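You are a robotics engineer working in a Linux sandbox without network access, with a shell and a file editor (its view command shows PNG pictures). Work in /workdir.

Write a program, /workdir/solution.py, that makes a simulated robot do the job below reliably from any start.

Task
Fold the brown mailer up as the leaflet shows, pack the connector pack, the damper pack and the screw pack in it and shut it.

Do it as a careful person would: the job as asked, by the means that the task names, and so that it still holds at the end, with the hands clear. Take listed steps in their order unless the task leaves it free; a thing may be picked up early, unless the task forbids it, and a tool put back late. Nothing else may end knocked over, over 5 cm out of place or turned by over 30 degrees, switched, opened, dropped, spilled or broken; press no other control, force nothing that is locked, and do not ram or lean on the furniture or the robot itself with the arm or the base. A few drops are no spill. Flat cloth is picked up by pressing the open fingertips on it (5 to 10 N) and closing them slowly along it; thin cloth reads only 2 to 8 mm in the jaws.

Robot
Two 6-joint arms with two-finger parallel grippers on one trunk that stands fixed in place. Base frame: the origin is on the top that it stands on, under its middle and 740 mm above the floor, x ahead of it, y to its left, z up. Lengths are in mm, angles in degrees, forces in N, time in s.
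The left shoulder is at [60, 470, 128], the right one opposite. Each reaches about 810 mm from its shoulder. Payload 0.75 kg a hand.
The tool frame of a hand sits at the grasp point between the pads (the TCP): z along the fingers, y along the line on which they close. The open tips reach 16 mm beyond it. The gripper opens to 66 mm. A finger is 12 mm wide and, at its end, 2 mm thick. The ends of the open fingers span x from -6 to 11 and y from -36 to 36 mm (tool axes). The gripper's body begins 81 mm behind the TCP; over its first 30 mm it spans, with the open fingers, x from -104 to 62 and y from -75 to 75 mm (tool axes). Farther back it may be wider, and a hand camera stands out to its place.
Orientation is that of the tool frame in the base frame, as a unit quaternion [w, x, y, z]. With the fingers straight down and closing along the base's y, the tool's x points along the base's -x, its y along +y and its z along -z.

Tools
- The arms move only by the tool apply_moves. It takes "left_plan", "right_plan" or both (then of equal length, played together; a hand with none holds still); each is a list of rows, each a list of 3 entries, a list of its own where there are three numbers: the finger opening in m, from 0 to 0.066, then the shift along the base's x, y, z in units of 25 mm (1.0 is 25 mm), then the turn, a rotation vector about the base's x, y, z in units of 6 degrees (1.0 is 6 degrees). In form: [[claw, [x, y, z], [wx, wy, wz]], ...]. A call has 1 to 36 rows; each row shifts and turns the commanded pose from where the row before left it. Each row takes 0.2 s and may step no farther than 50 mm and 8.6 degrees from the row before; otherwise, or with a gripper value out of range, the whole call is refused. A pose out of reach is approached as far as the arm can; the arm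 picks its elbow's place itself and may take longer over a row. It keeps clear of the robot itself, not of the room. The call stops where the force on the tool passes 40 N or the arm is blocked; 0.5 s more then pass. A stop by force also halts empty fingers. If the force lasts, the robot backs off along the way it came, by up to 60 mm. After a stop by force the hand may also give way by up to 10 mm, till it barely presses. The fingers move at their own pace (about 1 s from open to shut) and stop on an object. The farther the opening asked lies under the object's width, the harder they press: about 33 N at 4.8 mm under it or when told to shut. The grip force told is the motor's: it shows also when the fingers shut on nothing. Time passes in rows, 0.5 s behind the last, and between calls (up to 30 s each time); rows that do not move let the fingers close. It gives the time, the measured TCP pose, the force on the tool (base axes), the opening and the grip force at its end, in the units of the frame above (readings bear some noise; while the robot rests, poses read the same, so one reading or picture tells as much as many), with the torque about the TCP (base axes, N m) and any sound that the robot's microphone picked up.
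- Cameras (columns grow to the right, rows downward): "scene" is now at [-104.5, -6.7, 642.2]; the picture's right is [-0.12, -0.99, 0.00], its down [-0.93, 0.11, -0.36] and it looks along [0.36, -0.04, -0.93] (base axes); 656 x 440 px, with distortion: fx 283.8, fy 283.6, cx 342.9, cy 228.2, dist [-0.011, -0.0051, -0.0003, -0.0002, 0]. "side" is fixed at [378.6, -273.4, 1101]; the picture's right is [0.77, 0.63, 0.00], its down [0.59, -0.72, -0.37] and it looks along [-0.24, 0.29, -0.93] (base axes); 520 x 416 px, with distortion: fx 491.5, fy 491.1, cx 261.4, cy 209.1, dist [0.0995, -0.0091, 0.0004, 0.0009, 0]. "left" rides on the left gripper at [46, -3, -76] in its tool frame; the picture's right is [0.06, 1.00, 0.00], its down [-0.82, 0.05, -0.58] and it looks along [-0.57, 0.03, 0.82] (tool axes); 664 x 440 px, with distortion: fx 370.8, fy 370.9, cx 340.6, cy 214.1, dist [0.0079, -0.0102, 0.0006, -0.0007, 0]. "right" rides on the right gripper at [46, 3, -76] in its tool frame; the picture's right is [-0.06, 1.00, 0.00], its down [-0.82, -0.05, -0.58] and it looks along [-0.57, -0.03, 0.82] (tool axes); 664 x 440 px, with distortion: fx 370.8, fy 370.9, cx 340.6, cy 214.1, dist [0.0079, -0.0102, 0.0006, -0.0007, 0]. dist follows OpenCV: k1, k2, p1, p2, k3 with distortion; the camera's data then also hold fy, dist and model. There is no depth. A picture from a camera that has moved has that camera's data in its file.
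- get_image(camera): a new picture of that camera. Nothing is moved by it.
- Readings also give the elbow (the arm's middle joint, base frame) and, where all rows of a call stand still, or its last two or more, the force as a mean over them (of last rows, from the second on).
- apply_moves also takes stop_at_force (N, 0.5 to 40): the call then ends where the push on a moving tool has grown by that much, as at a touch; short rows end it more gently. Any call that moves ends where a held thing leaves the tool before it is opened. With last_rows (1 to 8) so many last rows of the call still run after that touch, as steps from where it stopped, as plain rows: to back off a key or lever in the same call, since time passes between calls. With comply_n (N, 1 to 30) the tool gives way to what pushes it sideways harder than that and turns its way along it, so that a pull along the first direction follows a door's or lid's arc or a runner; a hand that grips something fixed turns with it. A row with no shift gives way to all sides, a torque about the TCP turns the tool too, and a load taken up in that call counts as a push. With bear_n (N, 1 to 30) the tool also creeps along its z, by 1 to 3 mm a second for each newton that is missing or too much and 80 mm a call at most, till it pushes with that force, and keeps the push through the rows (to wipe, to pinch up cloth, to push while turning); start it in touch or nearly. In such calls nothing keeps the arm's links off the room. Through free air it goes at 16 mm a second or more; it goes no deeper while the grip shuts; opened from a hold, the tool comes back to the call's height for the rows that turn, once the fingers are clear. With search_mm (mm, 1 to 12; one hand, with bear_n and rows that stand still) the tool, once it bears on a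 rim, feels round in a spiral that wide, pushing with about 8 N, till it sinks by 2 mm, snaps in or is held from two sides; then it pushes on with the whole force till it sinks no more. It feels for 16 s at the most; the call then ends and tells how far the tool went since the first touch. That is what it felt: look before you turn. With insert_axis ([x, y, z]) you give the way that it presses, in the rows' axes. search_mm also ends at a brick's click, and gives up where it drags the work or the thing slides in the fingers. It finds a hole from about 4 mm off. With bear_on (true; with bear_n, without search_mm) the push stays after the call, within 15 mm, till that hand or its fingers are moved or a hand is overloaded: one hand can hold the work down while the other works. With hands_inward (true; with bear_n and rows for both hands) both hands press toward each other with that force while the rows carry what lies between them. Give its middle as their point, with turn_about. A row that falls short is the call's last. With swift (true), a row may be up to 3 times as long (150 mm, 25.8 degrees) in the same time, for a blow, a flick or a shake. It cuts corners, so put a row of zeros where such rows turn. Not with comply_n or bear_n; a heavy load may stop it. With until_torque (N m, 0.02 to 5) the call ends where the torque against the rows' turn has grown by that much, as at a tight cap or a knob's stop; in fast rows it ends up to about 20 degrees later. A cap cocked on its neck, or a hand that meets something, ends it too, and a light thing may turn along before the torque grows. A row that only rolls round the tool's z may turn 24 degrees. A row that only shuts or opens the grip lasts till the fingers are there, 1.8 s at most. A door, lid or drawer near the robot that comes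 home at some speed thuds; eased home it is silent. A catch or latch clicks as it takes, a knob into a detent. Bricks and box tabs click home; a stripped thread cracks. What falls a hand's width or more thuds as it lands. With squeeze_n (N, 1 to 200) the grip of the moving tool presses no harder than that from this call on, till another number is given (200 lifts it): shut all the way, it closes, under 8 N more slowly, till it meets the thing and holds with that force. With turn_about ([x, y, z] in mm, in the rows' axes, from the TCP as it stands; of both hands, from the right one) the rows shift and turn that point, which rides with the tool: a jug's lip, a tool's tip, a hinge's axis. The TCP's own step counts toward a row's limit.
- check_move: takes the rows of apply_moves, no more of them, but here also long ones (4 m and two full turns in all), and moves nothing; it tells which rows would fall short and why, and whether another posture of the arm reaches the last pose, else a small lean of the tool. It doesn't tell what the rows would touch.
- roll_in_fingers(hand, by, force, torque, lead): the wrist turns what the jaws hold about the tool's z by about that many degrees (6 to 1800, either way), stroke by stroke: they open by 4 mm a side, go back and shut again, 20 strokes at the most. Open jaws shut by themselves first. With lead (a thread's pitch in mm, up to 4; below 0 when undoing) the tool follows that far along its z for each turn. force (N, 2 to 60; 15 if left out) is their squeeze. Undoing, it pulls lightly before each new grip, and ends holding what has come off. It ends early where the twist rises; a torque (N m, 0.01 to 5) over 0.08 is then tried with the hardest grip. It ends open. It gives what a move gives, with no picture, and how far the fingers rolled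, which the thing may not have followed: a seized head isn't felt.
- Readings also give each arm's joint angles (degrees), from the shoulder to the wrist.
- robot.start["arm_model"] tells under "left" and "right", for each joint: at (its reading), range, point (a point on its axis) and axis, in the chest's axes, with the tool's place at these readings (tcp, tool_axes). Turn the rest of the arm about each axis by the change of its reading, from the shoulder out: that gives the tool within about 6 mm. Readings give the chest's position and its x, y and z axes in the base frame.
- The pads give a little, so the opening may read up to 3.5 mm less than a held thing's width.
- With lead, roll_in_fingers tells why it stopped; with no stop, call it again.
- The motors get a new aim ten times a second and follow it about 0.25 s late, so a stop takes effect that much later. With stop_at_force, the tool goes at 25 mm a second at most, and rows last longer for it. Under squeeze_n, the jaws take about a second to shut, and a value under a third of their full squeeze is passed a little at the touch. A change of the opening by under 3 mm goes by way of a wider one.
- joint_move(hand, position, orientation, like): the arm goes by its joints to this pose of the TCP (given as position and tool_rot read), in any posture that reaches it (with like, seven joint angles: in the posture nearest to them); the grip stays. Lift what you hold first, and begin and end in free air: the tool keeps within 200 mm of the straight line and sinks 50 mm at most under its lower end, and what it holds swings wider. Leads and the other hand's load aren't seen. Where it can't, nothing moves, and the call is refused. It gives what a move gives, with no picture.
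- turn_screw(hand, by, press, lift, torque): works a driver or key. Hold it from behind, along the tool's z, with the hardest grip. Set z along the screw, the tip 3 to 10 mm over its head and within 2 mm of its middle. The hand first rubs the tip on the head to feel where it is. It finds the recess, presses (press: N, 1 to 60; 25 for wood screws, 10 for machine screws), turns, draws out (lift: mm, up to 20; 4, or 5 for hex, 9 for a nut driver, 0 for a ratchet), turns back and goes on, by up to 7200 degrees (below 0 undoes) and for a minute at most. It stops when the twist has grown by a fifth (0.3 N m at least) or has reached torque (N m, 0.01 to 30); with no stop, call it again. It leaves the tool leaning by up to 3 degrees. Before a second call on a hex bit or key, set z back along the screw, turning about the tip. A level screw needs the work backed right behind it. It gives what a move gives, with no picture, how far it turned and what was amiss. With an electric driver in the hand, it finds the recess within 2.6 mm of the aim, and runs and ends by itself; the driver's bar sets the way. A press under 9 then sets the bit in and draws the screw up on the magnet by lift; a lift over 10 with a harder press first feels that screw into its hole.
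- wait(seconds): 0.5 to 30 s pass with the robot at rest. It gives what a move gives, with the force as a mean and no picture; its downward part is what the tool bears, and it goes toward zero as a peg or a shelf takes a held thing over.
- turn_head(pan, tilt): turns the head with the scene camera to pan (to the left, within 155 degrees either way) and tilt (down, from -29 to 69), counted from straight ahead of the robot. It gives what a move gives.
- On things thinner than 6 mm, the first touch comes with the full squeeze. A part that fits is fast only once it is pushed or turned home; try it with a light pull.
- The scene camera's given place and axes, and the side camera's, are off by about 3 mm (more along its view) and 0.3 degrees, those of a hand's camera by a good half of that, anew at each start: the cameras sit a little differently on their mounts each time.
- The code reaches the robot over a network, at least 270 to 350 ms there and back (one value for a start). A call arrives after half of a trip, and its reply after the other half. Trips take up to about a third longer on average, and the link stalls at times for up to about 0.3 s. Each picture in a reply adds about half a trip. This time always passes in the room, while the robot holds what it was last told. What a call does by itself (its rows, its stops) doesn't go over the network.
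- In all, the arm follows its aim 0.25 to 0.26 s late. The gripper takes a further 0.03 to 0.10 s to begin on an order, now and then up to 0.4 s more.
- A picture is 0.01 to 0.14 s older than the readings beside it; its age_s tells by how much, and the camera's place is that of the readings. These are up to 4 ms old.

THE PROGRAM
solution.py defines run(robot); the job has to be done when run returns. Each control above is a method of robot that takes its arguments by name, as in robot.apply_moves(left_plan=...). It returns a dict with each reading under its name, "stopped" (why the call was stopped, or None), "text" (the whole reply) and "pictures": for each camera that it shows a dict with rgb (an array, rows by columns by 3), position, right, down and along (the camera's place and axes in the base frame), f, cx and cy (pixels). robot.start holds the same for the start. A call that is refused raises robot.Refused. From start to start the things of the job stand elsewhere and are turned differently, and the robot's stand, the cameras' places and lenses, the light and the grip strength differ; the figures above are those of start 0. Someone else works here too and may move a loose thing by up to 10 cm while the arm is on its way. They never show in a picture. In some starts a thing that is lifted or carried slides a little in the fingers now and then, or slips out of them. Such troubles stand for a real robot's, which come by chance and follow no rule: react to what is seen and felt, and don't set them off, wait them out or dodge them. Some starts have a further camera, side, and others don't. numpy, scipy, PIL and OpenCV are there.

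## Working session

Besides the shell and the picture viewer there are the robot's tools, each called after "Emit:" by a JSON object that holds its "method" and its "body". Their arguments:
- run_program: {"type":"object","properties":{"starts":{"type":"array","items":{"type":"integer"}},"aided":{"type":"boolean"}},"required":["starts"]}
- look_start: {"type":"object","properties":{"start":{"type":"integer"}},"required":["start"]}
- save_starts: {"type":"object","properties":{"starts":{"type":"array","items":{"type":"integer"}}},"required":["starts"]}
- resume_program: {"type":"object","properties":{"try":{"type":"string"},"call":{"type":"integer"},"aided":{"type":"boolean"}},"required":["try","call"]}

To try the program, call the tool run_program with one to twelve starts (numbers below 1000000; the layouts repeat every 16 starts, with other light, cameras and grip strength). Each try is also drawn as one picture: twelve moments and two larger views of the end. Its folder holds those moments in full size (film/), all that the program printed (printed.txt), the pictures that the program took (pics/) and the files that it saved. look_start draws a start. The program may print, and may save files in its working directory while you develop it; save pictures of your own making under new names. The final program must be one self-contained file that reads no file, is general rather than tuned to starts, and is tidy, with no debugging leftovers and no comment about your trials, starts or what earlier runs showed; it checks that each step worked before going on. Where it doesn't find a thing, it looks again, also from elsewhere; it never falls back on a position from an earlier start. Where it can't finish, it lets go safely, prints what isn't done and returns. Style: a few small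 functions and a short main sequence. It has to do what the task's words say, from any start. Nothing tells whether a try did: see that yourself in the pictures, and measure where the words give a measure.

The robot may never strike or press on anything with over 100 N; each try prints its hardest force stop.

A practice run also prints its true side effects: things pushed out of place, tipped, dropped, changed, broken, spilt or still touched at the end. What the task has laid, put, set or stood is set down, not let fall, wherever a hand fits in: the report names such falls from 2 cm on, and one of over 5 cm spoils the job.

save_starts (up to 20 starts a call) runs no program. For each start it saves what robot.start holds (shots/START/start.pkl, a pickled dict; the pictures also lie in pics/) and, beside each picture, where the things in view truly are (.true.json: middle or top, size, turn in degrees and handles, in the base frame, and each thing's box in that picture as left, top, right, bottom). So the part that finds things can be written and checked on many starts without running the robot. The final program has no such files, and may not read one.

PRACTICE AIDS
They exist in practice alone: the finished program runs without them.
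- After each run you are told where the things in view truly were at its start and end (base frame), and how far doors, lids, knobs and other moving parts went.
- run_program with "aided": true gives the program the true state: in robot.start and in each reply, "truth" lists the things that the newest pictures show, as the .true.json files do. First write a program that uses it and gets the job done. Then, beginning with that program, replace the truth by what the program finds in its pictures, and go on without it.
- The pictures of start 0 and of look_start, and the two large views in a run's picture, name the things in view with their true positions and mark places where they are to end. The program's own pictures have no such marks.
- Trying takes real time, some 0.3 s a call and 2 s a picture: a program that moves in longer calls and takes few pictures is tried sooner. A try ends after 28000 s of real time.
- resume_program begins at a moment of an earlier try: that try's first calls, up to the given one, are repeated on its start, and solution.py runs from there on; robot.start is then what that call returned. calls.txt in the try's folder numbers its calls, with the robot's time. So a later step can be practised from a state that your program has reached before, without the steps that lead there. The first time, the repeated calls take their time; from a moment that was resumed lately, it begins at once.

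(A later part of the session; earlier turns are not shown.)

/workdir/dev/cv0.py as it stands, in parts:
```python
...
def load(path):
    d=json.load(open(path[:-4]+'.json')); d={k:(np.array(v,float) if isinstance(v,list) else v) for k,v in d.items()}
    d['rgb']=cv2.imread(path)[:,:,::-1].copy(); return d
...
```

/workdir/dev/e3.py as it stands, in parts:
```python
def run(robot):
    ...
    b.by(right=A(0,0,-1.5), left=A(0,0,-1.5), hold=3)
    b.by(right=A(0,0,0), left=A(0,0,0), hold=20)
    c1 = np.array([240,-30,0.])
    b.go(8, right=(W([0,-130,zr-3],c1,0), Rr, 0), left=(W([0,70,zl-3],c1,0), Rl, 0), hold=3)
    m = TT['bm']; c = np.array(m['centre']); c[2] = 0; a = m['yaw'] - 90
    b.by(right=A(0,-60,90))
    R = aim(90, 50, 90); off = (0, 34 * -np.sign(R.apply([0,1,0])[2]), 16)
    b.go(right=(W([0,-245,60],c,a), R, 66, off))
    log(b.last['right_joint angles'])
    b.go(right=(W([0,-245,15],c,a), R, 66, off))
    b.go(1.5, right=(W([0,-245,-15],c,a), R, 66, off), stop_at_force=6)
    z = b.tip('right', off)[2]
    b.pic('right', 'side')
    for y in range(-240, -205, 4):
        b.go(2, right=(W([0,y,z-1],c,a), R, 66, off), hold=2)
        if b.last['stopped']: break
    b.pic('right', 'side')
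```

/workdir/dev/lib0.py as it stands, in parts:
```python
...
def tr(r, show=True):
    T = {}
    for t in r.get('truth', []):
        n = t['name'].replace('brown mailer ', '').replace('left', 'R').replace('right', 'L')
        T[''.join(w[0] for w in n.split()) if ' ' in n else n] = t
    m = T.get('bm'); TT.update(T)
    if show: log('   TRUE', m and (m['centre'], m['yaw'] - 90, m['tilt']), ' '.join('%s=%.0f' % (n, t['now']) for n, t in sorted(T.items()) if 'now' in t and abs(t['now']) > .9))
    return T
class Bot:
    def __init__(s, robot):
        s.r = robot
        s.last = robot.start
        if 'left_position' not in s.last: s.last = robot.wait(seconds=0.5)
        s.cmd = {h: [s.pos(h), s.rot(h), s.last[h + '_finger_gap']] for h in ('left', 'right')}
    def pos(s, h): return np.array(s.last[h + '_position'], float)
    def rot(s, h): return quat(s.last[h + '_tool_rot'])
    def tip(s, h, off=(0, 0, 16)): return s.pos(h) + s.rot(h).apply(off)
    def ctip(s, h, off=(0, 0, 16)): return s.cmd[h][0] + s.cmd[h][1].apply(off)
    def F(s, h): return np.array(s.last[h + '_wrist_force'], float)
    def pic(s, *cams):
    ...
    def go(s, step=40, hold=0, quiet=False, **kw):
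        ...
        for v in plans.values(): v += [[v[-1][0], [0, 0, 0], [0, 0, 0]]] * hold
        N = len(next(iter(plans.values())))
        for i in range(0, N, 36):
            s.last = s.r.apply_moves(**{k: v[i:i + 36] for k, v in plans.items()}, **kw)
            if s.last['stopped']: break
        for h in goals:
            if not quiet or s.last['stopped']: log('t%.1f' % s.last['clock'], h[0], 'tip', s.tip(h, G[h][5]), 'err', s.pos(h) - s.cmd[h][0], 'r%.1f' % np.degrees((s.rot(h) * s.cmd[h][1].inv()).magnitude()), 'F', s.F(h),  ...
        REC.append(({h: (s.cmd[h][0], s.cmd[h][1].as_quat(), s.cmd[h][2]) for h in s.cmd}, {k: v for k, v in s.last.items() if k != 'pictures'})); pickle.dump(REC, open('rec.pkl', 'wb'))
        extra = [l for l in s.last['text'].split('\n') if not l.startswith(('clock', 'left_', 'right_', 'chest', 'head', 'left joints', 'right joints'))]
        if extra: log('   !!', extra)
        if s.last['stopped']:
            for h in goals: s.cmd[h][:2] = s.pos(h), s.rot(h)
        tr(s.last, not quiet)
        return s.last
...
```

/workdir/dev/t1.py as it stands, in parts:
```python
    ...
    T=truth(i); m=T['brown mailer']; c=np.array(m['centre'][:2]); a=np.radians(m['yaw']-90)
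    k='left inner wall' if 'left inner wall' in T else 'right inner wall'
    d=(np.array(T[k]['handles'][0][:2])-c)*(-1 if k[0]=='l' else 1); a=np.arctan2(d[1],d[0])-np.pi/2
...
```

```bash
cd /workdir; cat > dev/sim.py <<'E'
"""Own rough model of the robot and the mailer, for planning."""
import numpy as np, mujoco, cv2, time
from scipy.spatial.transform import Rotation as Rot
from scipy.spatial import ConvexHull
np.set_printoptions(precision=1, suppress=True, linewidth=200)
A = lambda *v: np.array(v, float)
S = lambda v: ' '.join('%.6g' % x for x in np.ravel(v))
def rect(x0, x1, y0, y1): return [(x0, y0), (x1, y0), (x1, y1), (x0, y1)]
def panels():
    P = {'base': (None, (0, 0), None, 0, rect(-59.2, 59.2, -98.2, 98.2)),
         'front wall': ('base', (59.2, 0), (0, -1, 0), 190, rect(59.2, 121.5, -95, 95)),
         'back wall': ('base', (-59.2, 0), (0, 1, 0), 190, rect(-122, -59.2, -95, 95)),
         'lid': ('back wall', (-122, 0), (0, 1, 0), 174, rect(-235, -122, -87, 87)),
         'tuck flap': ('lid', (-235, 0), (0, 1, 0), 162, [(-235, -81), (-235, 81), (-272, 81), (-285, 75), (-291, 62), (-291, -62), (-285, -75), (-272, -81)])}
    for n, s in (('left', -1), ('right', 1)):
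        M = lambda pts: [(x, y * s) for x, y in pts]
        ear = [(61.1, 97), (119, 97), (118, 124), (104, 149), (61.1, 149)]
        P[n + ' front ear'] = ('front wall', (90, 95 * s), (s, 0, 0), 58, M(ear))
        P[n + ' back ear'] = ('back wall', (-90, 95 * s), (s, 0, 0), 58, M([(-x, y) for x, y in ear]))
        P[n + ' outer wall'] = ('base', (0, 98.2 * s), (s, 0, 0), 118, M(rect(-60, 60, 98.2, 161.4)))
        P[n + ' wall top'] = (n + ' outer wall', (0, 161.4 * s), (s, 0, 0), 112, M(rect(-56, 56, 161.4, 168.2)))
        P[n + ' inner wall'] = (n + ' wall top', (0, 168.2 * s), (s, 0, 0), 112, M([(-56, 168.2), (56, 168.2), (53, 228.5), (-53, 228.5)]))
        P[n + ' lid wing'] = ('lid', (-180, 87 * s), (s, 0, 0), 104, M([(-125, 87), (-126, 97), (-135, 113), (-172, 140), (-210, 140), (-229, 87)]))
    return P
def boxv(x0, x1, y0, y1, z0, z1): return np.array([(x, y, z) for x in (x0, x1) for y in (y0, y1) for z in (z0, z1)], float)
FINGER = np.array([(x, y, 16) for x in (-2, 10) for y in (0, 1.8)] + [(x, y, 0) for x in (-6, 13) for y in (0.2, 7)] + [(x, y, -39) for x in (-20, 27) for y in (4, 25)] + [(x, y, z) for x in (-24, 30) for y in (6, 26) for z in (-49, -78)], float)
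HAND = {'rail': boxv(-20, 26, -75, 75, -105, -78), 'lump': boxv(-104, -20, -26, 26, -135, -82), 'cam': boxv(26, 62, -20, 20, -104, -72), 'motor': boxv(-25, 25, -35, 35, -205, -105)}
PACKS = {'screw pack': ((60, 40, 20), (.85, .7, .1)), 'connector pack': ((70, 52, 32), (.1, .4, .15)), 'damper pack': ((90, 28, 22), (.1, .2, .5))}
def ik(h, p, R, q0=None):
    w = p - R.apply([0, 0, 199.7]) - A(60, 470 if h == 'left' else -470, 128)
    az = np.arctan2(w[1], w[0]); r = np.hypot(w[0], w[1]); d = np.linalg.norm(w)
    if d > 605: return None, 'far'
    up = np.arctan2(r, w[2]) - np.arccos((305.9**2 + d * d - 300**2) / (2 * 305.9 * d))
    el = np.pi - np.arccos((305.9**2 + 300**2 - d * d) / (2 * 305.9 * 300))
    a, b, c = (Rot.from_euler('ZY', [az, up + el]).inv() * R).as_euler('ZYZ')
    wr = lambda x: (x + np.pi) % (2 * np.pi) - np.pi
    o = np.arctan2(60, 300); best = None
    for v in (A(a, b, c), A(wr(a + np.pi), -b, wr(c + np.pi))):
        if q0 is not None: v = q0[3:] + wr(v - q0[3:])
        q = np.r_[az, up - o, el + o, v]
        if best is None or (q0 is not None and abs(q - q0).sum() < abs(best - q0).sum()): best = q
    D = np.degrees(best)
    bad = (D < A(-175, -104, 2, -175, -105, -175)) | (D > A(175, 70, 178, 175, 126, 175))
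    return best, ('limit %s' % D if bad.any() else None)
class Refused(Exception): pass
class Sim:
    Refused = Refused
    def __init__(s, box=(165, -93, -15), board=(127, 284, 85), edge=335, angles={}, seed=0, err=0., mu=.6, plast=.48, out=print):
        s.rng = np.random.default_rng(seed); s.out = out; s.plast = plast
        s.shapes = {}; assets = []
        def geom(name, v, rgb, extra='', box=False):
            v = np.asarray(v, float); s.shapes[name] = (v, rgb)
            if box: return '<geom name="%s" type="box" pos="%s" size="%s" %s/>' % (name, S((v.min(0) + v.max(0)) / 2000), S(np.ptp(v, axis=0) / 2000), extra)
            assets.append('<mesh name="%s" vertex="%s"/>' % (name, S(v / 1000)))
            return '<geom name="%s" type="mesh" mesh="%s" %s/>' % (name, name, extra)
        s.P = P = panels()
        def panel(n):
            par, o, ax, L, pts = P[n]; v = np.array([(x - o[0], y - o[1], z) for x, y in pts for z in (-1.5, 1.5)])
            isbox = len(pts) == 4 and 'inner' not in n
            g = geom(n, v, (.75, .55, .33), 'density="165" friction="%g .002 .0001"' % mu, isbox) + ''.join(panel(c) for c in P if P[c][0] == n)
            if par is None: return '<body name="base" pos="%s" euler="0 0 %g"><freejoint/>%s</body>' % (S(A(box[0], box[1], 1.5) / 1000), np.radians(box[2]), g)
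            return '<body name="%s" pos="%s"><joint name="%s" axis="%s" armature="2e-5" damping="%g" frictionloss="%g" solreffriction=".004 1" solimpfriction=".999 .9999 .001"/>%s</body>' % (n, S(A(o[0] - P[par][1][0], o[1] - P[par][1][1], 0) / 1000), n, S(ax), L * 1e-4, L * 1e-4, g)
        W = panel('base') + geom('table', boxv(-450, edge, -640, 640, -25, 0), (.3, .42, .52), 'friction=".5"', True)
        ring = lambda r, z, c=(0, 0): [(c[0] + r * np.cos(a), c[1] + r * np.sin(a), z) for a in np.arange(8) * np.pi / 4]
        W += geom('foot', ring(42, 5) + ring(42, 50), (.3, .3, .3)) + geom('pole', ring(20, 50) + ring(20, 560, (-95, 0)), (.35, .35, .42))
        W += '<body name="parts board" pos="%s" euler="0 0 %g"><freejoint/>%s</body>' % (S(A(board[0], board[1], 6) / 1000), np.radians(board[2]), geom('parts board', boxv(-70, 70, -120, 120, -6, 6), (.7, .5, .28), 'mass=".25"', True))
        for i, (n, (sz, col)) in enumerate(PACKS.items()):
            a = np.radians(board[2]); c = A(board[0] + (i - 1) * 79 * np.sin(a), board[1] - (i - 1) * 79 * np.cos(a), 12 + sz[2] / 2); e = A(*sz) / 2
            W += '<body name="%s" pos="%s" euler="0 0 %g"><freejoint/>%s</body>' % (n, S(c / 1000), a, geom(n, boxv(-e[0], e[0], -e[1], e[1], -e[2], e[2]), col, 'mass=".05"', True))
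        act = ''; dark = (.16, .16, .16); eq = ''
        for h, y in (('left', 470), ('right', -470)):
            W += geom(h + ' plate', ring(100, 0, (60, y)) + ring(100, 20, (60, y)), dark)
            ct = 'contype="%d" conaffinity="%d" mass=".15" friction="1 .005 .0001"' % ((2, 5) if h == 'left' else (4, 3))
            J = lambda i, ax, d, ar, f: '<joint name="%s%d" axis="%s" damping="%g" armature="%g" frictionloss="%g"/>' % (h, i, ax, d, ar, f)
            B = lambda n, p: '<body name="%s %s" pos="%s" gravcomp="1">' % (h, n, p)
            G = lambda n, v, box=True, e='': geom(h + ' ' + n, v, dark, ct + e, box)
            W += B('b1', S([.06, y / 1000, .128])) + J(0, '0 0 1', 5.76, .1, .3) + J(1, '0 1 0', 20, .395, 2) + G('upper', boxv(-20, 20, -45, 45, 0, 320))
            W += B('b2', '.06 0 .3') + J(2, '0 1 0', 18.5, .383, 1.15) + J(3, '0 0 1', 4, .14, .25) + G('fore', boxv(-20, 20, -28, 28, 0, 290))
            W += B('b3', '0 0 .3') + J(4, '0 1 0', 4, .02, .25) + J(5, '0 0 1', .9, .01, .1) + '<inertial pos="0 0 .1" mass=".1" diaginertia="1e-4 1e-4 1e-4"/>' + B('tool', '0 0 .1997')
            W += ''.join(G(n, v) for n, v in HAND.items())
            for k, sg in enumerate((1, -1)):
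                W += B('f%d' % k, '0 0 0') + '<joint name="%sf%d" type="slide" axis="0 %d 0" armature=".25" damping="60"/>' % (h, k, sg) + G('finger%d' % k, FINGER * A(1, sg, 1), False, ' condim="4"') + '</body>'
            W += '</body>' * 4
            eq += '<joint joint1="%sf0" joint2="%sf1" solref=".004 1"/>' % (h, h)
            act += ''.join('<position joint="%s%d" kp="%g"/>' % (h, i, k) for i, k in enumerate((55, 265, 227, 50, 50, 10.4))) + '<position joint="%sf0" kp="27500" forcerange="-66 66"/>' % h
        xml = '<mujoco><compiler angle="radian"/><option timestep=".002" cone="elliptic" impratio="10" integrator="implicitfast"/><default><geom solref=".005 1" solimp=".97 .995 .001"/></default><asset>%s</asset><worldbody>%s</worldbody><equality>%s</equality><actuator>%s</actuator></mujoco>' % (''.join(assets), W, eq, act)
        s.m = m = mujoco.MjModel.from_xml_string(xml); s.d = d = mujoco.MjData(m)
        s.names = [n for n in P if n != 'base']
        s.cj = np.array([m.joint(n).id for n in s.names]); s.cq = m.jnt_qposadr[s.cj]
        s.My = np.array([P[n][3] * 7e-4 for n in s.names]); s.rest = np.zeros(len(s.cj)); s.el = np.full(len(s.cj), 8.); s.locked = set()
        for n, a in angles.items():
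            i = s.names.index(n); d.qpos[s.cq[i]] = np.radians(a); s.rest[i] = a * .87; s.el[i] = 8 + abs(s.rest[i]) * (1 / plast - 1)
        s.H = {}
        for k, (h, p) in enumerate((('left', A(315, 483, 230)), ('right', A(395, -469, 203)))):
            R = Rot.from_euler('y', 180, degrees=True); q = ik(h, p, R)[0]; a = m.joint(h + '0').qposadr[0]
            bias = np.radians(s.rng.normal(size=6) * A(.25, .25, .3, 1, .8, 2)) * err
            d.qpos[a:a + 6] = q + bias; d.qpos[a + 6:a + 8] = .033; d.ctrl[7 * k:7 * k + 7] = np.r_[q + bias, .033]
            s.H[h] = dict(p=p, R=R, q=q, g=.066, a=a, v=m.joint(h + '0').dofadr[0], c=7 * k, bias=bias)
        s.faces = {}
        for n, (v, rgb) in s.shapes.items():
            hull = ConvexHull(v); F = []
            for e in np.unique(np.round(hull.equations, 4), axis=0):
                p = v[abs(v @ e[:3] + e[3]) < .12]; c = p.mean(0); u = p[0] - c; w = np.cross(e[:3], u)
                F.append((p[np.argsort(np.arctan2((p - c) @ w, (p - c) @ u))], e[:3]))
            s.faces[n] = F
        s.film = []; s.hits = {}; s.sounds = []; s.head = (0, 63)
        s.run(.3); s.start = s.reply()
    def crease(s):
        th = np.degrees(s.d.qpos[s.cq]); x = th - s.rest
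        flow = np.sign(x) * np.maximum(abs(x) - np.where(x * s.rest >= 0, 8 + abs(s.rest) * (1 / s.plast - 1), 8 + .25 * abs(s.rest)), 0) * s.plast
        s.rest += flow; s.el = np.maximum(s.el, 8 + abs(s.rest) * (1 / s.plast - 1))
        k = s.My / np.radians(s.el); ref = np.radians(s.rest)
        for side in ('left', 'right'):
            i = s.names.index(side + ' outer wall')
            if side not in s.locked and th[i + 1] + th[i + 2] > 160:
                b = s.d.body('base'); w = s.d.body(side + ' inner wall'); sg = 1 if side == 'right' else -1
                e = b.xmat.reshape(3, 3).T @ (w.xpos + w.xmat.reshape(3, 3) @ A(0, sg * .0628, 0) - b.xpos) * 1000
                if abs(e[1]) > 89.5 and e[2] < 2: s.locked.add(side); s.sounds.append('click')
            if side in s.locked: k[i:i + 3] = 2; ref[i:i + 3] = np.pi / 2
        s.m.jnt_stiffness[s.cj] = k; s.m.qpos_spring[s.cq] = ref
    def run(s, T):
        m, d = s.m, s.d; f = np.zeros(6)
        for i in range(int(round(T / .02))):
            for H in s.H.values():
                c = H['c']; d.ctrl[c:c + 6] += (H['q'] + H['bias'] - d.ctrl[c:c + 6]) * .17
                d.ctrl[c + 6] += np.clip((H['g'] / 2 if H['g'] > 0 else -.0024) - d.ctrl[c + 6], -.0007, .0007)
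            s.crease(); mujoco.mj_step(m, d, 10)
        for i in range(d.ncon):
            g = d.contact.geom[i]
            if max(m.geom_contype[g]) > 1 or any(m.geom(j).name in ('foot', 'pole') for j in g):
                mujoco.mj_contactForce(m, d, i, f); k = tuple(sorted((m.geom(j).name for j in g), key=lambda n: -m.geom(n).contype[0]))
                s.hits[k] = max(s.hits.get(k, 0), f[0])
    def read(s, h):
        H = s.H[h]; q = s.d.qpos[H['a']:H['a'] + 6] - H['bias']
        R1 = Rot.from_euler('ZY', q[:2]); R2 = Rot.from_euler('ZY', [q[0], q[1] + q[2]]); R = R2 * Rot.from_euler('ZYZ', q[3:])
        return A(60, 470 if h == 'left' else -470, 128) + R1.apply([60, 0, 300]) + R2.apply([0, 0, 300]) + R.apply([0, 0, 199.7]), R, q
    def force(s, h):
        H = s.H[h]; jp = np.zeros((3, s.m.nv)); jr = jp.copy(); mujoco.mj_jacBody(s.m, s.d, jp, jr, s.m.body(h + ' tool').id); v = slice(H['v'], H['v'] + 6)
        tau = s.d.qfrc_actuator[v] - s.m.dof_damping[v] * s.d.qvel[v]
        return -np.linalg.lstsq(np.vstack([jp[:, v], jr[:, v] * .1]).T, tau, rcond=.02)[0][:3]
    def truth(s):
        T = []
        for n in ['base', 'parts board'] + list(PACKS):
            b = s.d.body(n); R = b.xmat.reshape(3, 3)
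            T.append(dict(name='brown mailer' if n == 'base' else n, centre=list(np.round(b.xpos * 1000).tolist()), yaw=round(np.degrees(np.arctan2(R[1, 0], R[0, 0]))) + 90. * (n == 'base'), tilt=round(np.degrees(np.arccos(min(1, R[2, 2]))))))
        return T + [dict(name='brown mailer ' + n, now=round(float(np.degrees(a)), 1)) for n, a in zip(s.names, s.d.qpos[s.cq])]
    def reply(s, stopped=None, note=''):
        r = dict(clock=s.d.time, stopped=stopped, truth=s.truth(), pictures={})
        for h, H in s.H.items():
            p, R, q = s.read(h); r[h + '_position'] = p.tolist(); r[h + '_tool_rot'] = np.roll(R.as_quat(), 1).tolist(); r[h + '_wrist_force'] = s.force(h).tolist()
            r[h + '_finger_gap'] = round(max(0, float(s.d.qpos[H['a'] + 6]) * 2000), 1); r[h + '_joint angles'] = np.insert(np.degrees(q) * (A(-1, 1, 1, -1, 1, -1) if h == 'left' else 1), 2, 0).tolist()
        bad = ['%s/%s %.1f' % (*k, v) for k, v in s.hits.items() if v > .05 and ('finger' not in k[0] or 'finger' in k[1] or k[1] not in s.P and k[1] not in PACKS)]
        r['text'] = '\n'.join(['clock'] + [x for x in (stopped, note, 'HIT ' + ', '.join(bad) if bad else '', 'sound: a click' if s.sounds else '') if x]); s.hits = {}; s.sounds = []
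        return r
    def apply_moves(s, left_plan=None, right_plan=None, stop_at_force=None, squeeze_n=None, swift=False):
        plans = {h: p for h, p in (('left', left_plan), ('right', right_plan)) if p}; s.run(.2); stopped = None; note = ''
        N = len(next(iter(plans.values()))); F0 = {h: s.force(h) for h in plans}; k = 3 if swift else 1
        if N > 36 or any(np.linalg.norm(r[1]) > 2.001 * k or np.linalg.norm(r[2]) * 6 > (24 if np.linalg.norm(r[1]) < .01 else 8.6 * k) for p in plans.values() for r in p): raise Refused('row')
        if squeeze_n:
            for h in plans: s.m.actuator_forcerange[s.H[h]['c'] + 6, 0] = -2 * min(squeeze_n, 33)
        for i in range(N):
            st = {h: (s.H[h]['p'], s.H[h]['R']) for h in plans}
            n = max(2, int(np.ceil(max(np.linalg.norm(p[i][1]) for p in plans.values()) * 10))) if stop_at_force else 2
            for j in range(1, n + 1):
                slow = 1
                for h, p in plans.items():
                    H = s.H[h]; P = st[h][0] + A(*p[i][1]) * 25 * j / n; R = Rot.from_rotvec(A(*p[i][2]) * 6 * j / n, degrees=True) * st[h][1]
                    q, why = ik(h, P, R, H['q'])
                    if why: note = '%s row %d out of reach: %s' % (h, i, why); break
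                    slow = max(slow, abs(q - H['q']).max() / .2)
                    if slow > 3: s.hits[(h + ' wrist', 'flip')] = slow
                    H.update(p=P, R=R, q=q, g=p[i][0])
                s.run(.1 * slow)
                for h in plans:
                    F = s.force(h)
                    if np.linalg.norm(F) > 40 or stop_at_force and np.linalg.norm(plans[h][i][1]) > 0 and -(F - F0[h]) @ A(*plans[h][i][1]) / np.linalg.norm(plans[h][i][1]) > stop_at_force + 4:
                        stopped = 'force on %s %s' % (h, F)
                        if np.linalg.norm(F) > 40: p, R, q = s.read(h); s.H[h].update(p=p, R=R, q=q)
                if stopped or note: break
            if stopped or note: break
        s.run(.5); r = s.reply(stopped, note); s.run(.16); return r
    def wait(s, seconds): s.run(seconds + .3); return s.reply()
    def turn_head(s, pan, tilt): s.head = pan, tilt; return s.reply()
    def get_image(s, camera): return dict(pictures={camera: None}, truth=s.truth())
    def render(s, pos, right, down, along, f, w, h):
        img = np.full((h, w, 3), 90, np.uint8); Z = np.zeros((h, w), np.float32); C = np.array([right, down, along]); light = A(.3, .45, .84)
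        for n, F in s.faces.items():
            b = s.m.geom(n).bodyid[0]; R = s.d.xmat[b].reshape(3, 3); o = s.d.xpos[b] * 1000; rgb = A(*s.shapes[n][1])
            for p, nl in F:
                q = (p @ R.T + o - pos) @ C.T; nw = R @ nl; nc = C @ nw; k = q[0] @ nc
                if k >= -1e-6 or q[:, 2].max() < 20: continue
                if q[:, 2].min() < 20:
                    Q = []
                    for a, c in zip(q, np.roll(q, -1, 0)):
                        if a[2] >= 20: Q.append(a)
                        if (a[2] >= 20) != (c[2] >= 20): Q.append(a + (c - a) * (20 - a[2]) / (c[2] - a[2]))
                    q = np.array(Q)
                uv = q[:, :2] / q[:, 2:] * f + (w / 2, h / 2); x0, y0 = np.clip(uv.min(0) - 1, 0, (w, h)).astype(int); x1, y1 = np.clip(uv.max(0) + 2, 0, (w, h)).astype(int)
                if x1 <= x0 or y1 <= y0: continue
                M = np.zeros((y1 - y0, x1 - x0), np.uint8); pp = np.round((uv - (x0, y0)) * 16).astype(np.int32); cv2.fillConvexPoly(M, pp, 1, 8, 4); cv2.polylines(M, [pp], True, 2, 1, 8, 4)
                iz = (nc[0] * (np.arange(x0, x1) - w / 2)[None] / f + nc[1] * (np.arange(y0, y1) - h / 2)[:, None] / f + nc[2]) / k; iz = np.minimum(iz, 1 / q[:, 2].min())
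                ok = (M > 0) & (iz > Z[y0:y1, x0:x1]); Z[y0:y1, x0:x1][ok] = iz[ok]
                col = (rgb * (1.25 if n in s.P and nl[2] > .5 else 1) + .12 * (rgb[0] < .2)) * (.72 + .28 * nw @ light) * 255
                img[y0:y1, x0:x1][ok] = np.clip(col * np.where(M[ok] == 2, .6, 1)[:, None], 0, 255)
        return img
    def snap(s, label='', az=-20, el=25, dist=620, at=(0, 0, 55)):
        b = s.d.body('base'); c = b.xpos * 1000 + at; a, e = np.radians([az, el]); v = -A(np.cos(a) * np.cos(e), np.sin(a) * np.cos(e), np.sin(e)); r = np.cross(v, [0, 0, 1]); r /= np.linalg.norm(r)
        im = s.render(c - v * dist, r, np.cross(v, r), v, 480, 400, 300); cv2.putText(im, '%s %.0fs' % (label, s.d.time), (3, 14), 0, .45, (255, 255, 0)); s.film.append(im)
    def save(s, path='m0.png', cols=3):
        F = s.film + [np.zeros_like(s.film[0])] * (-len(s.film) % cols)
        cv2.imwrite(path, np.vstack([np.hstack(F[i:i + cols]) for i in range(0, len(F), cols)])[:, :, ::-1])
E
cat > /tmp/t.py <<'E'
import sys; sys.path.insert(0,'dev')
from sim import *
t=time.time(); s=Sim(box=(280,-60,0),angles={'front wall':88,'back wall':88,'left front ear':85}); print(time.time()-t)
t=time.time(); r=s.apply_moves(right_plan=[[0,[-.4,1.2,-.4],[0,0,.8]]]*10); print(time.time()-t, s.d.time)
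print({k:v for k,v in r.items() if k!='truth'}, s.H['right']['p']); print([(t['name'][13:],t['now']) for t in r['truth'] if t.get('now')])
t=time.time(); s.snap(); s.snap(az=60); s.snap(az=180,el=60,dist=1200); print(time.time()-t); s.save()
E
python3 /tmp/t.py
```

```text
0.12057089805603027
0.4341118335723877 3.1599999999998736
{'clock': 2.999999999999891, 'stopped': None, 'pictures': {}, 'left_position': [314.9939960467097, 482.9996939161068, 230.04072953365812], 'left_tool_rot': [7.871307772244762e-17, 0.0, 1.0, 3.469446951953614e-18], 'left_wrist_force': [-6.504111720121408e-17, -2.0964484060607228e-16, -1.0086678070987055e-16], 'left_finger_gap': 66.0, 'left_joint angles': [-2.9184347207815593, -19.706265005851634, 0.0, 109.88221420574892, 2.320704092153409e-16, 89.82405080010271, -2.9184347207815593], 'right_position': [295.3593823690265, -172.13730607854205, 104.55728778503772], 'right_tool_rot': [-0.0005829945172913226, -0.4017355008352939, 0.9157555113175961, -0.0003016246946221935], 'right_wrist_force': [-6.031452842560567, -8.658607999470188, 0.758921816114454], 'right_finger_gap': 0, 'right_joint angles': [51.685153271840335, 8.104671144609819, 0.0, 103.87589339105823, 0.0009093404730530017, 68.09464856153778, 4.3113667662753965], 'text': 'clock'} [ 295. -169.  103.]
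[('front wall', 87.8), ('back wall', 87.9), ('left front ear', 84.9)]
0.0761251449584961
```

View /workdir/m0.png

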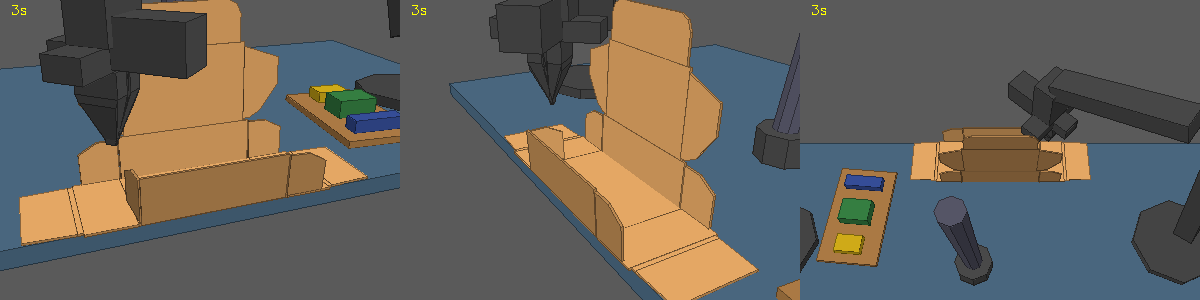

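```bash
cd /workdir; sed -i 's/jr\[:, v\] \* .1\]).T, tau, rcond=.02/jr[:, v]]).T, tau, rcond=.02/' dev/sim.py
cat > dev/lib.py <<'E'
import numpy as np, cv2, pickle
from scipy.spatial.transform import Rotation as Rot
np.set_printoptions(precision=1, suppress=True, linewidth=200)
_log = open('log.txt', 'w')
def log(*a): print(*a, file=_log, flush=True)
L, R = 1, -1
NAME = {L: 'left', R: 'right'}
TIP = np.array([4., 0, 16])
def vec(*v): return np.array(v, float)
def cos(a): return np.cos(np.radians(a))
def sin(a): return np.sin(np.radians(a))
def turn(a): return Rot.from_euler('z', a, degrees=True)
def attitude(p): return Rot.from_euler('ZYZ', [p[3], 90 + p[4], p[5]], degrees=True)
class Trouble(Exception): pass
class Frame:
    def __init__(s, x, y, yaw): s.o, s.yaw = vec(x, y, 0), yaw
    def world(s, *p): return s.o + turn(s.yaw).apply(p)
    def local(s, p): return turn(-s.yaw).apply(p - s.o)
    def pose(s, h, x, y, z, back=0, pitch=90, roll=0, gap=0):
        return np.r_[s.world(x, h * y, z), s.yaw - h * (90 + back), pitch, -h * roll, gap]
TT = {}
def tr(r):
    for t in r.get('truth', []):
        n = t['name'].replace('brown mailer ', '').replace('left', 'R').replace('right', 'L')
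        TT[''.join(w[0] for w in n.split()) if ' ' in n else n] = t
def true_box(): m = TT['bm']; return Frame(m['centre'][0], m['centre'][1], (m['yaw'] - 90 + 90) % 180 - 90)
_shown = {}
def state(full=False):
    if 'bm' not in TT: return ''
    m = TT['bm']; now = {n: round(t['now']) for n, t in sorted(TT.items()) if 'now' in t}; now['box'] = '%.0f,%.0f,%.0f/%.0f/%.0f' % (*m['centre'], m['yaw'] - 90, m['tilt'])
    out = ' '.join('%s=%s' % (n, v) for n, v in now.items() if v != (0 if full else _shown.get(n, 0))); _shown.update(now); return out
class Arms:
    def __init__(s, robot):
        s.robot = robot; s.now = robot.start if 'left_position' in robot.start else robot.wait(seconds=.5); tr(s.now)
        s.sent = {h: (s.tcp(h), s.rot(h)) for h in NAME}
        s.goal = {h: np.r_[s.tip(h), -90 * h, 90, -90 * h, s.gap(h)] for h in NAME}
        s.hist = []
    def tcp(s, h): return vec(*s.now[NAME[h] + '_position'])
    def rot(s, h): return Rot.from_quat(np.roll(s.now[NAME[h] + '_tool_rot'], -1))
    def tip(s, h): return s.tcp(h) + s.rot(h).apply(TIP)
    def gap(s, h): return s.now[NAME[h] + '_finger_gap']
    def force(s, h): return vec(*s.now[NAME[h] + '_wrist_force'])
    def move(s, paths, step=45, rest=0, **kw):
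        paths = {h: np.atleast_2d(p) for h, p in paths.items()}; rows = {h: [] for h in paths}
        for k in range(max(map(len, paths.values()))):
            ends = {h: p[min(k, len(p) - 1)] for h, p in paths.items()}
            for n in range(1, 200):
                way = {h: np.linspace(s.goal[h], e, n + 1)[1:] for h, e in ends.items()}
                rots = {h: [s.sent[h][1]] + [attitude(p) for p in w] for h, w in way.items()}
                tcps = {h: np.array([s.sent[h][0]] + [p[:3] - r.apply(TIP) for p, r in zip(way[h], rots[h][1:])]) for h in way}
                turns = {h: np.array([(b * a.inv()).as_rotvec(degrees=True) for a, b in zip(r, r[1:])]) for h, r in rots.items()}
                if all(np.linalg.norm(np.diff(tcps[h], axis=0), axis=1)[-1] <= step and np.linalg.norm(turns[h], axis=1).max() <= 8.5 for h in way): break
            for h in way:
                rows[h] += [[float(np.clip(p[6], 0, 66)) / 1000, (d / 25).tolist(), (w / 6).tolist()] for p, d, w in zip(way[h], np.diff(tcps[h], axis=0), turns[h])]
                s.sent[h], s.goal[h] = (tcps[h][-1], rots[h][-1]), ends[h].copy()
        for r in rows.values(): r += [[r[-1][0], [0, 0, 0], [0, 0, 0]]] * rest
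        for i in range(0, len(r), 36):
            s.now = s.robot.apply_moves(**{NAME[h] + '_plan': r[i:i + 36] for h, r in rows.items()}, **kw); tr(s.now)
            extra = [l for l in s.now['text'].split('\n') if not l.startswith(('clock', 'left_', 'right_', 'chest', 'head', 'left joints', 'right joints'))]
            if extra: log('   !!', ' | '.join(extra)[:400])
            cut = s.now['stopped'] or 'out of reach' in s.now['text']
            if cut: break
        B = true_box() if 'bm' in TT else Frame(0, 0, 0); f = lambda v: '(%.0f %.0f %.0f)' % tuple(v)
        log('%.0f' % s.now['clock'], *['%s%s e%s F%s g%.0f' % (NAME[h][0], f(B.local(s.tip(h))), f(s.tip(h) - s.goal[h][:3]), f(s.force(h)), s.gap(h)) for h in paths], '|', state())
        s.hist.append((s.now['clock'], {h: g.copy() for h, g in s.goal.items()}, {h: (p, r.as_quat()) for h, (p, r) in s.sent.items()}, dict(TT))); pickle.dump(s.hist, open('hist.pkl', 'wb'))
        if cut: raise Trouble('a move was cut short')
    def shifted(s, h, x=0, y=0, z=0, gap=None):
        p = s.goal[h] + vec(x, y, z, 0, 0, 0, 0)
        if gap is not None: p[6] = gap
        return p
    def settle(s, *hands, tol=1.5):
        want = {h: s.goal[h][:3].copy() for h in hands}
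        for _ in range(3):
            off = {h: want[h] - s.tip(h) for h in hands}
            if max(abs(o).max() for o in off.values()) < tol: break
            s.move({h: s.shifted(h, *np.clip(o, -12, 12)) for h, o in off.items()})
    def press(s, hands, force):
        for _ in range(10):
            short = {h: force - s.force(h)[2] for h in hands if s.force(h)[2] < force - 1}
            if not short: return
            s.move({h: s.shifted(h, z=-np.clip(f * .6, 1.5, 5)) for h, f in short.items()})
        raise Trouble('no touch')
    def snap(s, label='', **kw):
        if hasattr(s.robot, 'snap'): s.robot.snap(label, **kw)
        elif SNAP: tr(s.robot.get_image(camera=SNAP))
SNAP = 'side'
E
cat > dev/steps.py <<'E'
EDGE = 335
def see(arms): return true_box()

def slide_to_edge(arms):
    box = see(arms); goal = Frame(EDGE - 15, -58, 15)
    def hold(f, h, z): return f.pose(h, -35, 75, z, back=-h * f.yaw * .5, pitch=60)
    arms.move({h: [hold(box, h, 130), hold(box, h, 3)] for h in NAME})
    arms.press(NAME, 6)
    way = [Frame(*(box.o + (goal.o - box.o) * t)[:2], box.yaw + (goal.yaw - box.yaw) * t) for t in np.linspace(0, 1, 5)[1:]]
    arms.move({h: [hold(f, h, arms.goal[h][2]) for f in way] for h in NAME}, step=20)
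    arms.move({h: arms.shifted(h, *(arms.goal[h][:3] - arms.tip(h))[:2]) for h in NAME})
    arms.snap('slid')
    arms.move({h: [hold(goal, h, 5), hold(goal, h, 40)] for h in NAME})

def raise_back_wall(arms):
    box = see(arms)
    arms.move({L: [box.pose(L, 85, 0, 40, pitch=60), box.pose(L, 85, 0, 10, pitch=60)], R: [box.pose(R, -150, 130, 90, 15, 50), box.pose(R, -255, 105, 60, 15, 40)]})
    arms.move({L: box.pose(L, 85, 0, -14, pitch=60), R: box.pose(R, -255, 105, 14, 15, 40)}, step=12)
    arms.move({R: box.pose(R, -255, 58, 14, 15, 40)}, step=20)
    arms.snap('seesaw', az=-70)
    arms.move({L: [box.pose(L, 85, 0, 0, pitch=60), box.pose(L, 85, 0, 12, pitch=60), box.pose(L, 70, 20, 50, pitch=60), box.pose(L, -10, 195, 50, pitch=42, gap=60), box.pose(L, -10, 195, 6, pitch=42, gap=60)]})
    arms.press([L], 12)
    def arc(a, r=196): return box.pose(R, -59 - r * cos(a), 55, r * sin(a) + np.interp(a, [0, 90, 170], [-10, 0, 6]), np.interp(a, [10, 80, 170], [15, -25, -15]), np.interp(a, [10, 60, 120, 170], [40, 10, 20, 45]))
    for part in ((20, 40), (60, 80, 100), (120, 140, 155, 168)):
        arms.move({R: [arc(a) for a in part]}, step=35)
        arms.snap('sweep', az=-70)
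    arms.move({R: [arc(a) for a in (150, 130, 110, 90, 80)] + [box.pose(R, -95, 190, 200, 0, 30)]})
    arms.snap('back', az=-70)

def pull_back(arms):
    goal = Frame(EDGE - 70, -65, 0); z = arms.goal[L][2]
    arms.move({L: goal.pose(L, -10, 195, z, pitch=42, gap=60), R: goal.pose(R, 100, 180, 120, 20, 30)}, step=20)
    arms.move({L: [np.r_[arms.tip(L), arms.goal[L][3:]], goal.pose(L, -10, 195, 50, pitch=42, gap=60)]})

def raise_front_wall(arms):
    box = see(arms)
    def arc(a, r=45, off=4): return box.pose(R, 59 + r * cos(a) + off * sin(a), -70, 1.5 + r * sin(a) - off * cos(a), 45, np.interp(a, [0, 90, 165], [15, 35, 60]))
    arms.move({L: [box.pose(L, -12, 150, 50, pitch=35, roll=12), box.pose(L, -12, 90, 30, pitch=35, roll=12), box.pose(L, -12, 90, 6, pitch=35, roll=12)], R: [box.pose(R, 150, -30, 60, 45, 20), box.pose(R, 145, -30, -20, 45, 15), arc(0, off=20)]})
    arms.press([L], 15)
    arms.snap('under')
    arms.move({R: [arc(a) for a in (15, 40, 65, 90)]}, step=12)
    arms.snap('front')
    arms.move({R: [arc(a, off=-6) for a in (110, 135)]}, step=12)
    arms.snap('front')
    arms.move({R: arc(150, off=-6)}, step=12)
    arms.move({L: [box.pose(L, -18, 100, 25, pitch=35, roll=12), box.pose(L, -18, 190, 60, pitch=35, roll=12)]})
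    arms.move({R: arc(168, off=0)}, step=12)
    arms.snap('front')
    arms.move({R: [arc(a, off=12) for a in (140, 115, 90, 70)]})
    arms.snap('front')

STEPS = [slide_to_edge, raise_back_wall, pull_back, raise_front_wall]
E
cat > dev/loc.py <<'E'
"""loc.py first last [key=value...]: run steps locally; the state before each step is cached"""
import sys, os, pickle, copy, traceback; os.chdir('/workdir/dev'); sys.path.insert(0, '.')
from sim import Sim
exec(open('lib.py').read() + open('steps.py').read())
log = print
a, b = int(sys.argv[1]), int(sys.argv[2]); kw = eval('dict(%s)' % ','.join(sys.argv[3:])); cols = kw.pop('cols', 3)
if a == 0: sim = Sim(**kw); arms = Arms(sim)
else: arms = pickle.load(open('/tmp/st%d.pkl' % a, 'rb')); sim = arms.robot; sim.film = []; tr(arms.now)
try:
    for i in range(a, min(b + 1, len(STEPS))):
        print('==', i, getattr(STEPS[i], '__name__', ''), state(True)); STEPS[i](arms); pickle.dump(arms, open('/tmp/st%d.pkl' % (i + 1), 'wb'))
except Trouble as e: print('TROUBLE', e); sim.snap('trouble'); sim.snap('trouble', az=-100, el=50)
print('== end', state(True))
if sim.film: sim.save('/workdir/m0.png', cols)
E
time python3 dev/loc.py 0 9
```

```text
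== 0 slide_to_edge box=165,-93,1/-15/0
4 l(-33 74 8) e(2 -1 5) F(0 -1 6) g0 r(-33 -73 7) e(2 2 4) F(2 -1 14) g0 | 
8 l(-15 76 6) e(-6 -2 3) F(-3 8 4) g0 r(13 -67 6) e(-4 3 3) F(-9 -5 4) g0 | box=283,-71,1/5/0
9 l(-11 78 6) e(-4 -2 3) F(-5 6 4) g0 r(15 -68 6) e(-5 4 3) F(-8 -3 4) g0 | box=285,-72,1/4/0
10 l(-12 80 35) e(1 2 -5) F(1 1 -6) g0 r(15 -70 36) e(-1 -1 -4) F(0 0 -6) g0 | 
== 1 raise_back_wall box=285,-72,1/4/0
13 l(84 -2 16) e(-1 -2 6) F(0 -1 4) g0 r(-254 -103 64) e(1 2 4) F(3 -8 16) g0 | 
   !! HIT foot/tuck flap 1.2
15 l(86 -2 0) e(1 -3 14) F(-2 3 10) g0 r(-253 -102 16) e(2 2 2) F(3 -3 20) g0 | bw=-4 fw=-8 lid=-2 tf=1 box=285,-73,5/4/4
   !! HIT foot/tuck flap 1.3
16 r(-255 -58 15) e(1 -1 1) F(3 -9 11) g0 | bw=-5 fw=-9 box=286,-73,5/4/4
   !! HIT foot/tuck flap 1.2
19 l(-10 193 10) e(0 -2 4) F(0 -1 10) g60 | bw=0 fw=-2 lid=0 box=285,-72,2/4/0
20 l(-10 193 8) e(0 -2 3) F(0 0 9) g60 | 
21 l(-10 194 7) e(1 -2 5) F(-1 3 11) g60 | box=285,-73,2/4/0
23 r(-211 -52 120) e(-2 2 -0) F(5 11 -7) g0 | 
25 r(-27 -54 194) e(-2 -1 0) F(-10 -5 1) g0 | tf=0
27 r(131 -54 49) e(-1 -0 3) F(-9 -6 2) g0 | 
31 r(-96 -187 200) e(-1 1 0) F(-11 2 -1) g0 | fw=-1
== 2 pull_back fw=-1 box=285,-73,2/4/0
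34 l(-10 193 8) e(3 -5 5) F(3 -6 -0) g60 r(72 -185 122) e(1 -1 2) F(-10 -1 2) g0 | box=281,-67,2/4/0
35 l(-14 199 46) e(-2 1 -4) F(0 -1 -9) g60 | 
== 3 raise_front_wall fw=-1 box=281,-67,2/4/0
   !! right row 5 out of reach: far
37 l(-11 152 51) e(-4 62 45) F(-3 7 7) g0 r(146 11 67) e(46 -56 85) F(-24 -14 2) g0 | 
TROUBLE a move was cut short
== end fw=-1 box=281,-67,2/4/0
real	0m5.929s
user	0m5.830s
sys	0m0.112s
```

View /workdir/m0.png

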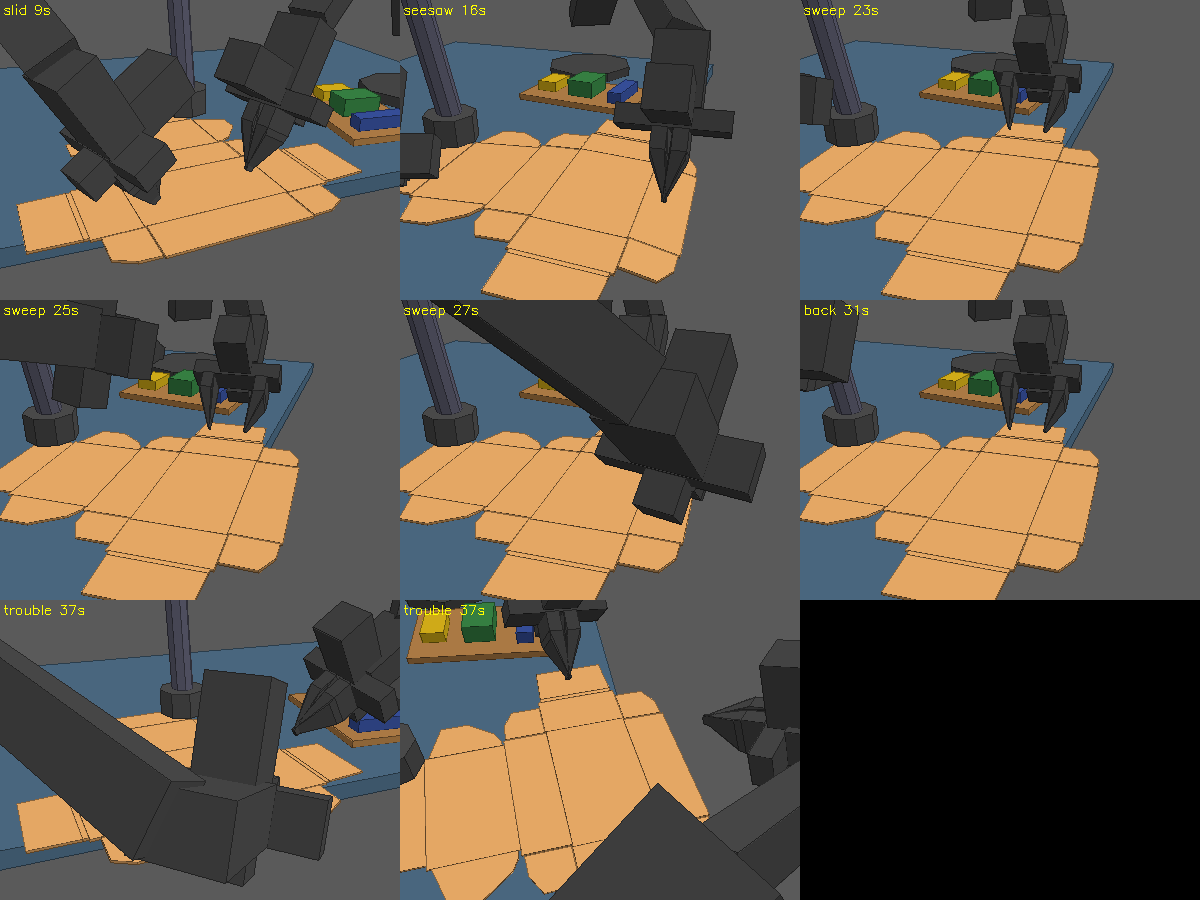

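```bash
cd /workdir; python3 - <<'E'
s=open('dev/sim.py').read()
a=s.index("        tau = s.d.qfrc_actuator"); b=s.index("    def truth")
s=s[:a]+"""        tau = np.clip(s.d.qfrc_actuator[v], -s.m.dof_frictionloss[v], s.m.dof_frictionloss[v]) * A(2.5, .3, .3, .3, .3, .3); mujoco.mj_rnePostConstraint(s.m, s.d)
        F = sum(s.d.cfrc_ext[s.m.body(h + ' ' + n).id, 3:] for n in ('tool', 'f0', 'f1', 'b2'))
        return F - np.linalg.lstsq(np.vstack([jp[:, v], jr[:, v]]).T, tau, rcond=.02)[0][:3] + s.rng.normal(size=3) * .4
"""+s[b:]
open('dev/sim.py','w').write(s)
E
time python3 dev/loc.py 0 9 cols=4
```

```text
== 0 slide_to_edge box=165,-93,1/-15/0
4 l(-33 74 8) e(2 -1 5) F(1 -0 2) g0 r(-33 -73 7) e(2 2 4) F(3 -0 5) g0 | 
5 l(-33 74 6) e(2 -1 6) F(1 4 8) g0 | 
   !! force on right [-26.6 -17.7  34. ]
7 l(-32 73 6) e(-109 -18 6) F(-4 0 6) g0 r(-30 -70 6) e(-180 -12 3) F(1 -0 -2) g0 | box=172,-91,1/-14/0
TROUBLE a move was cut short
== end box=172,-91,1/-14/0
real	0m1.965s
user	0m1.961s
sys	0m0.104s
```

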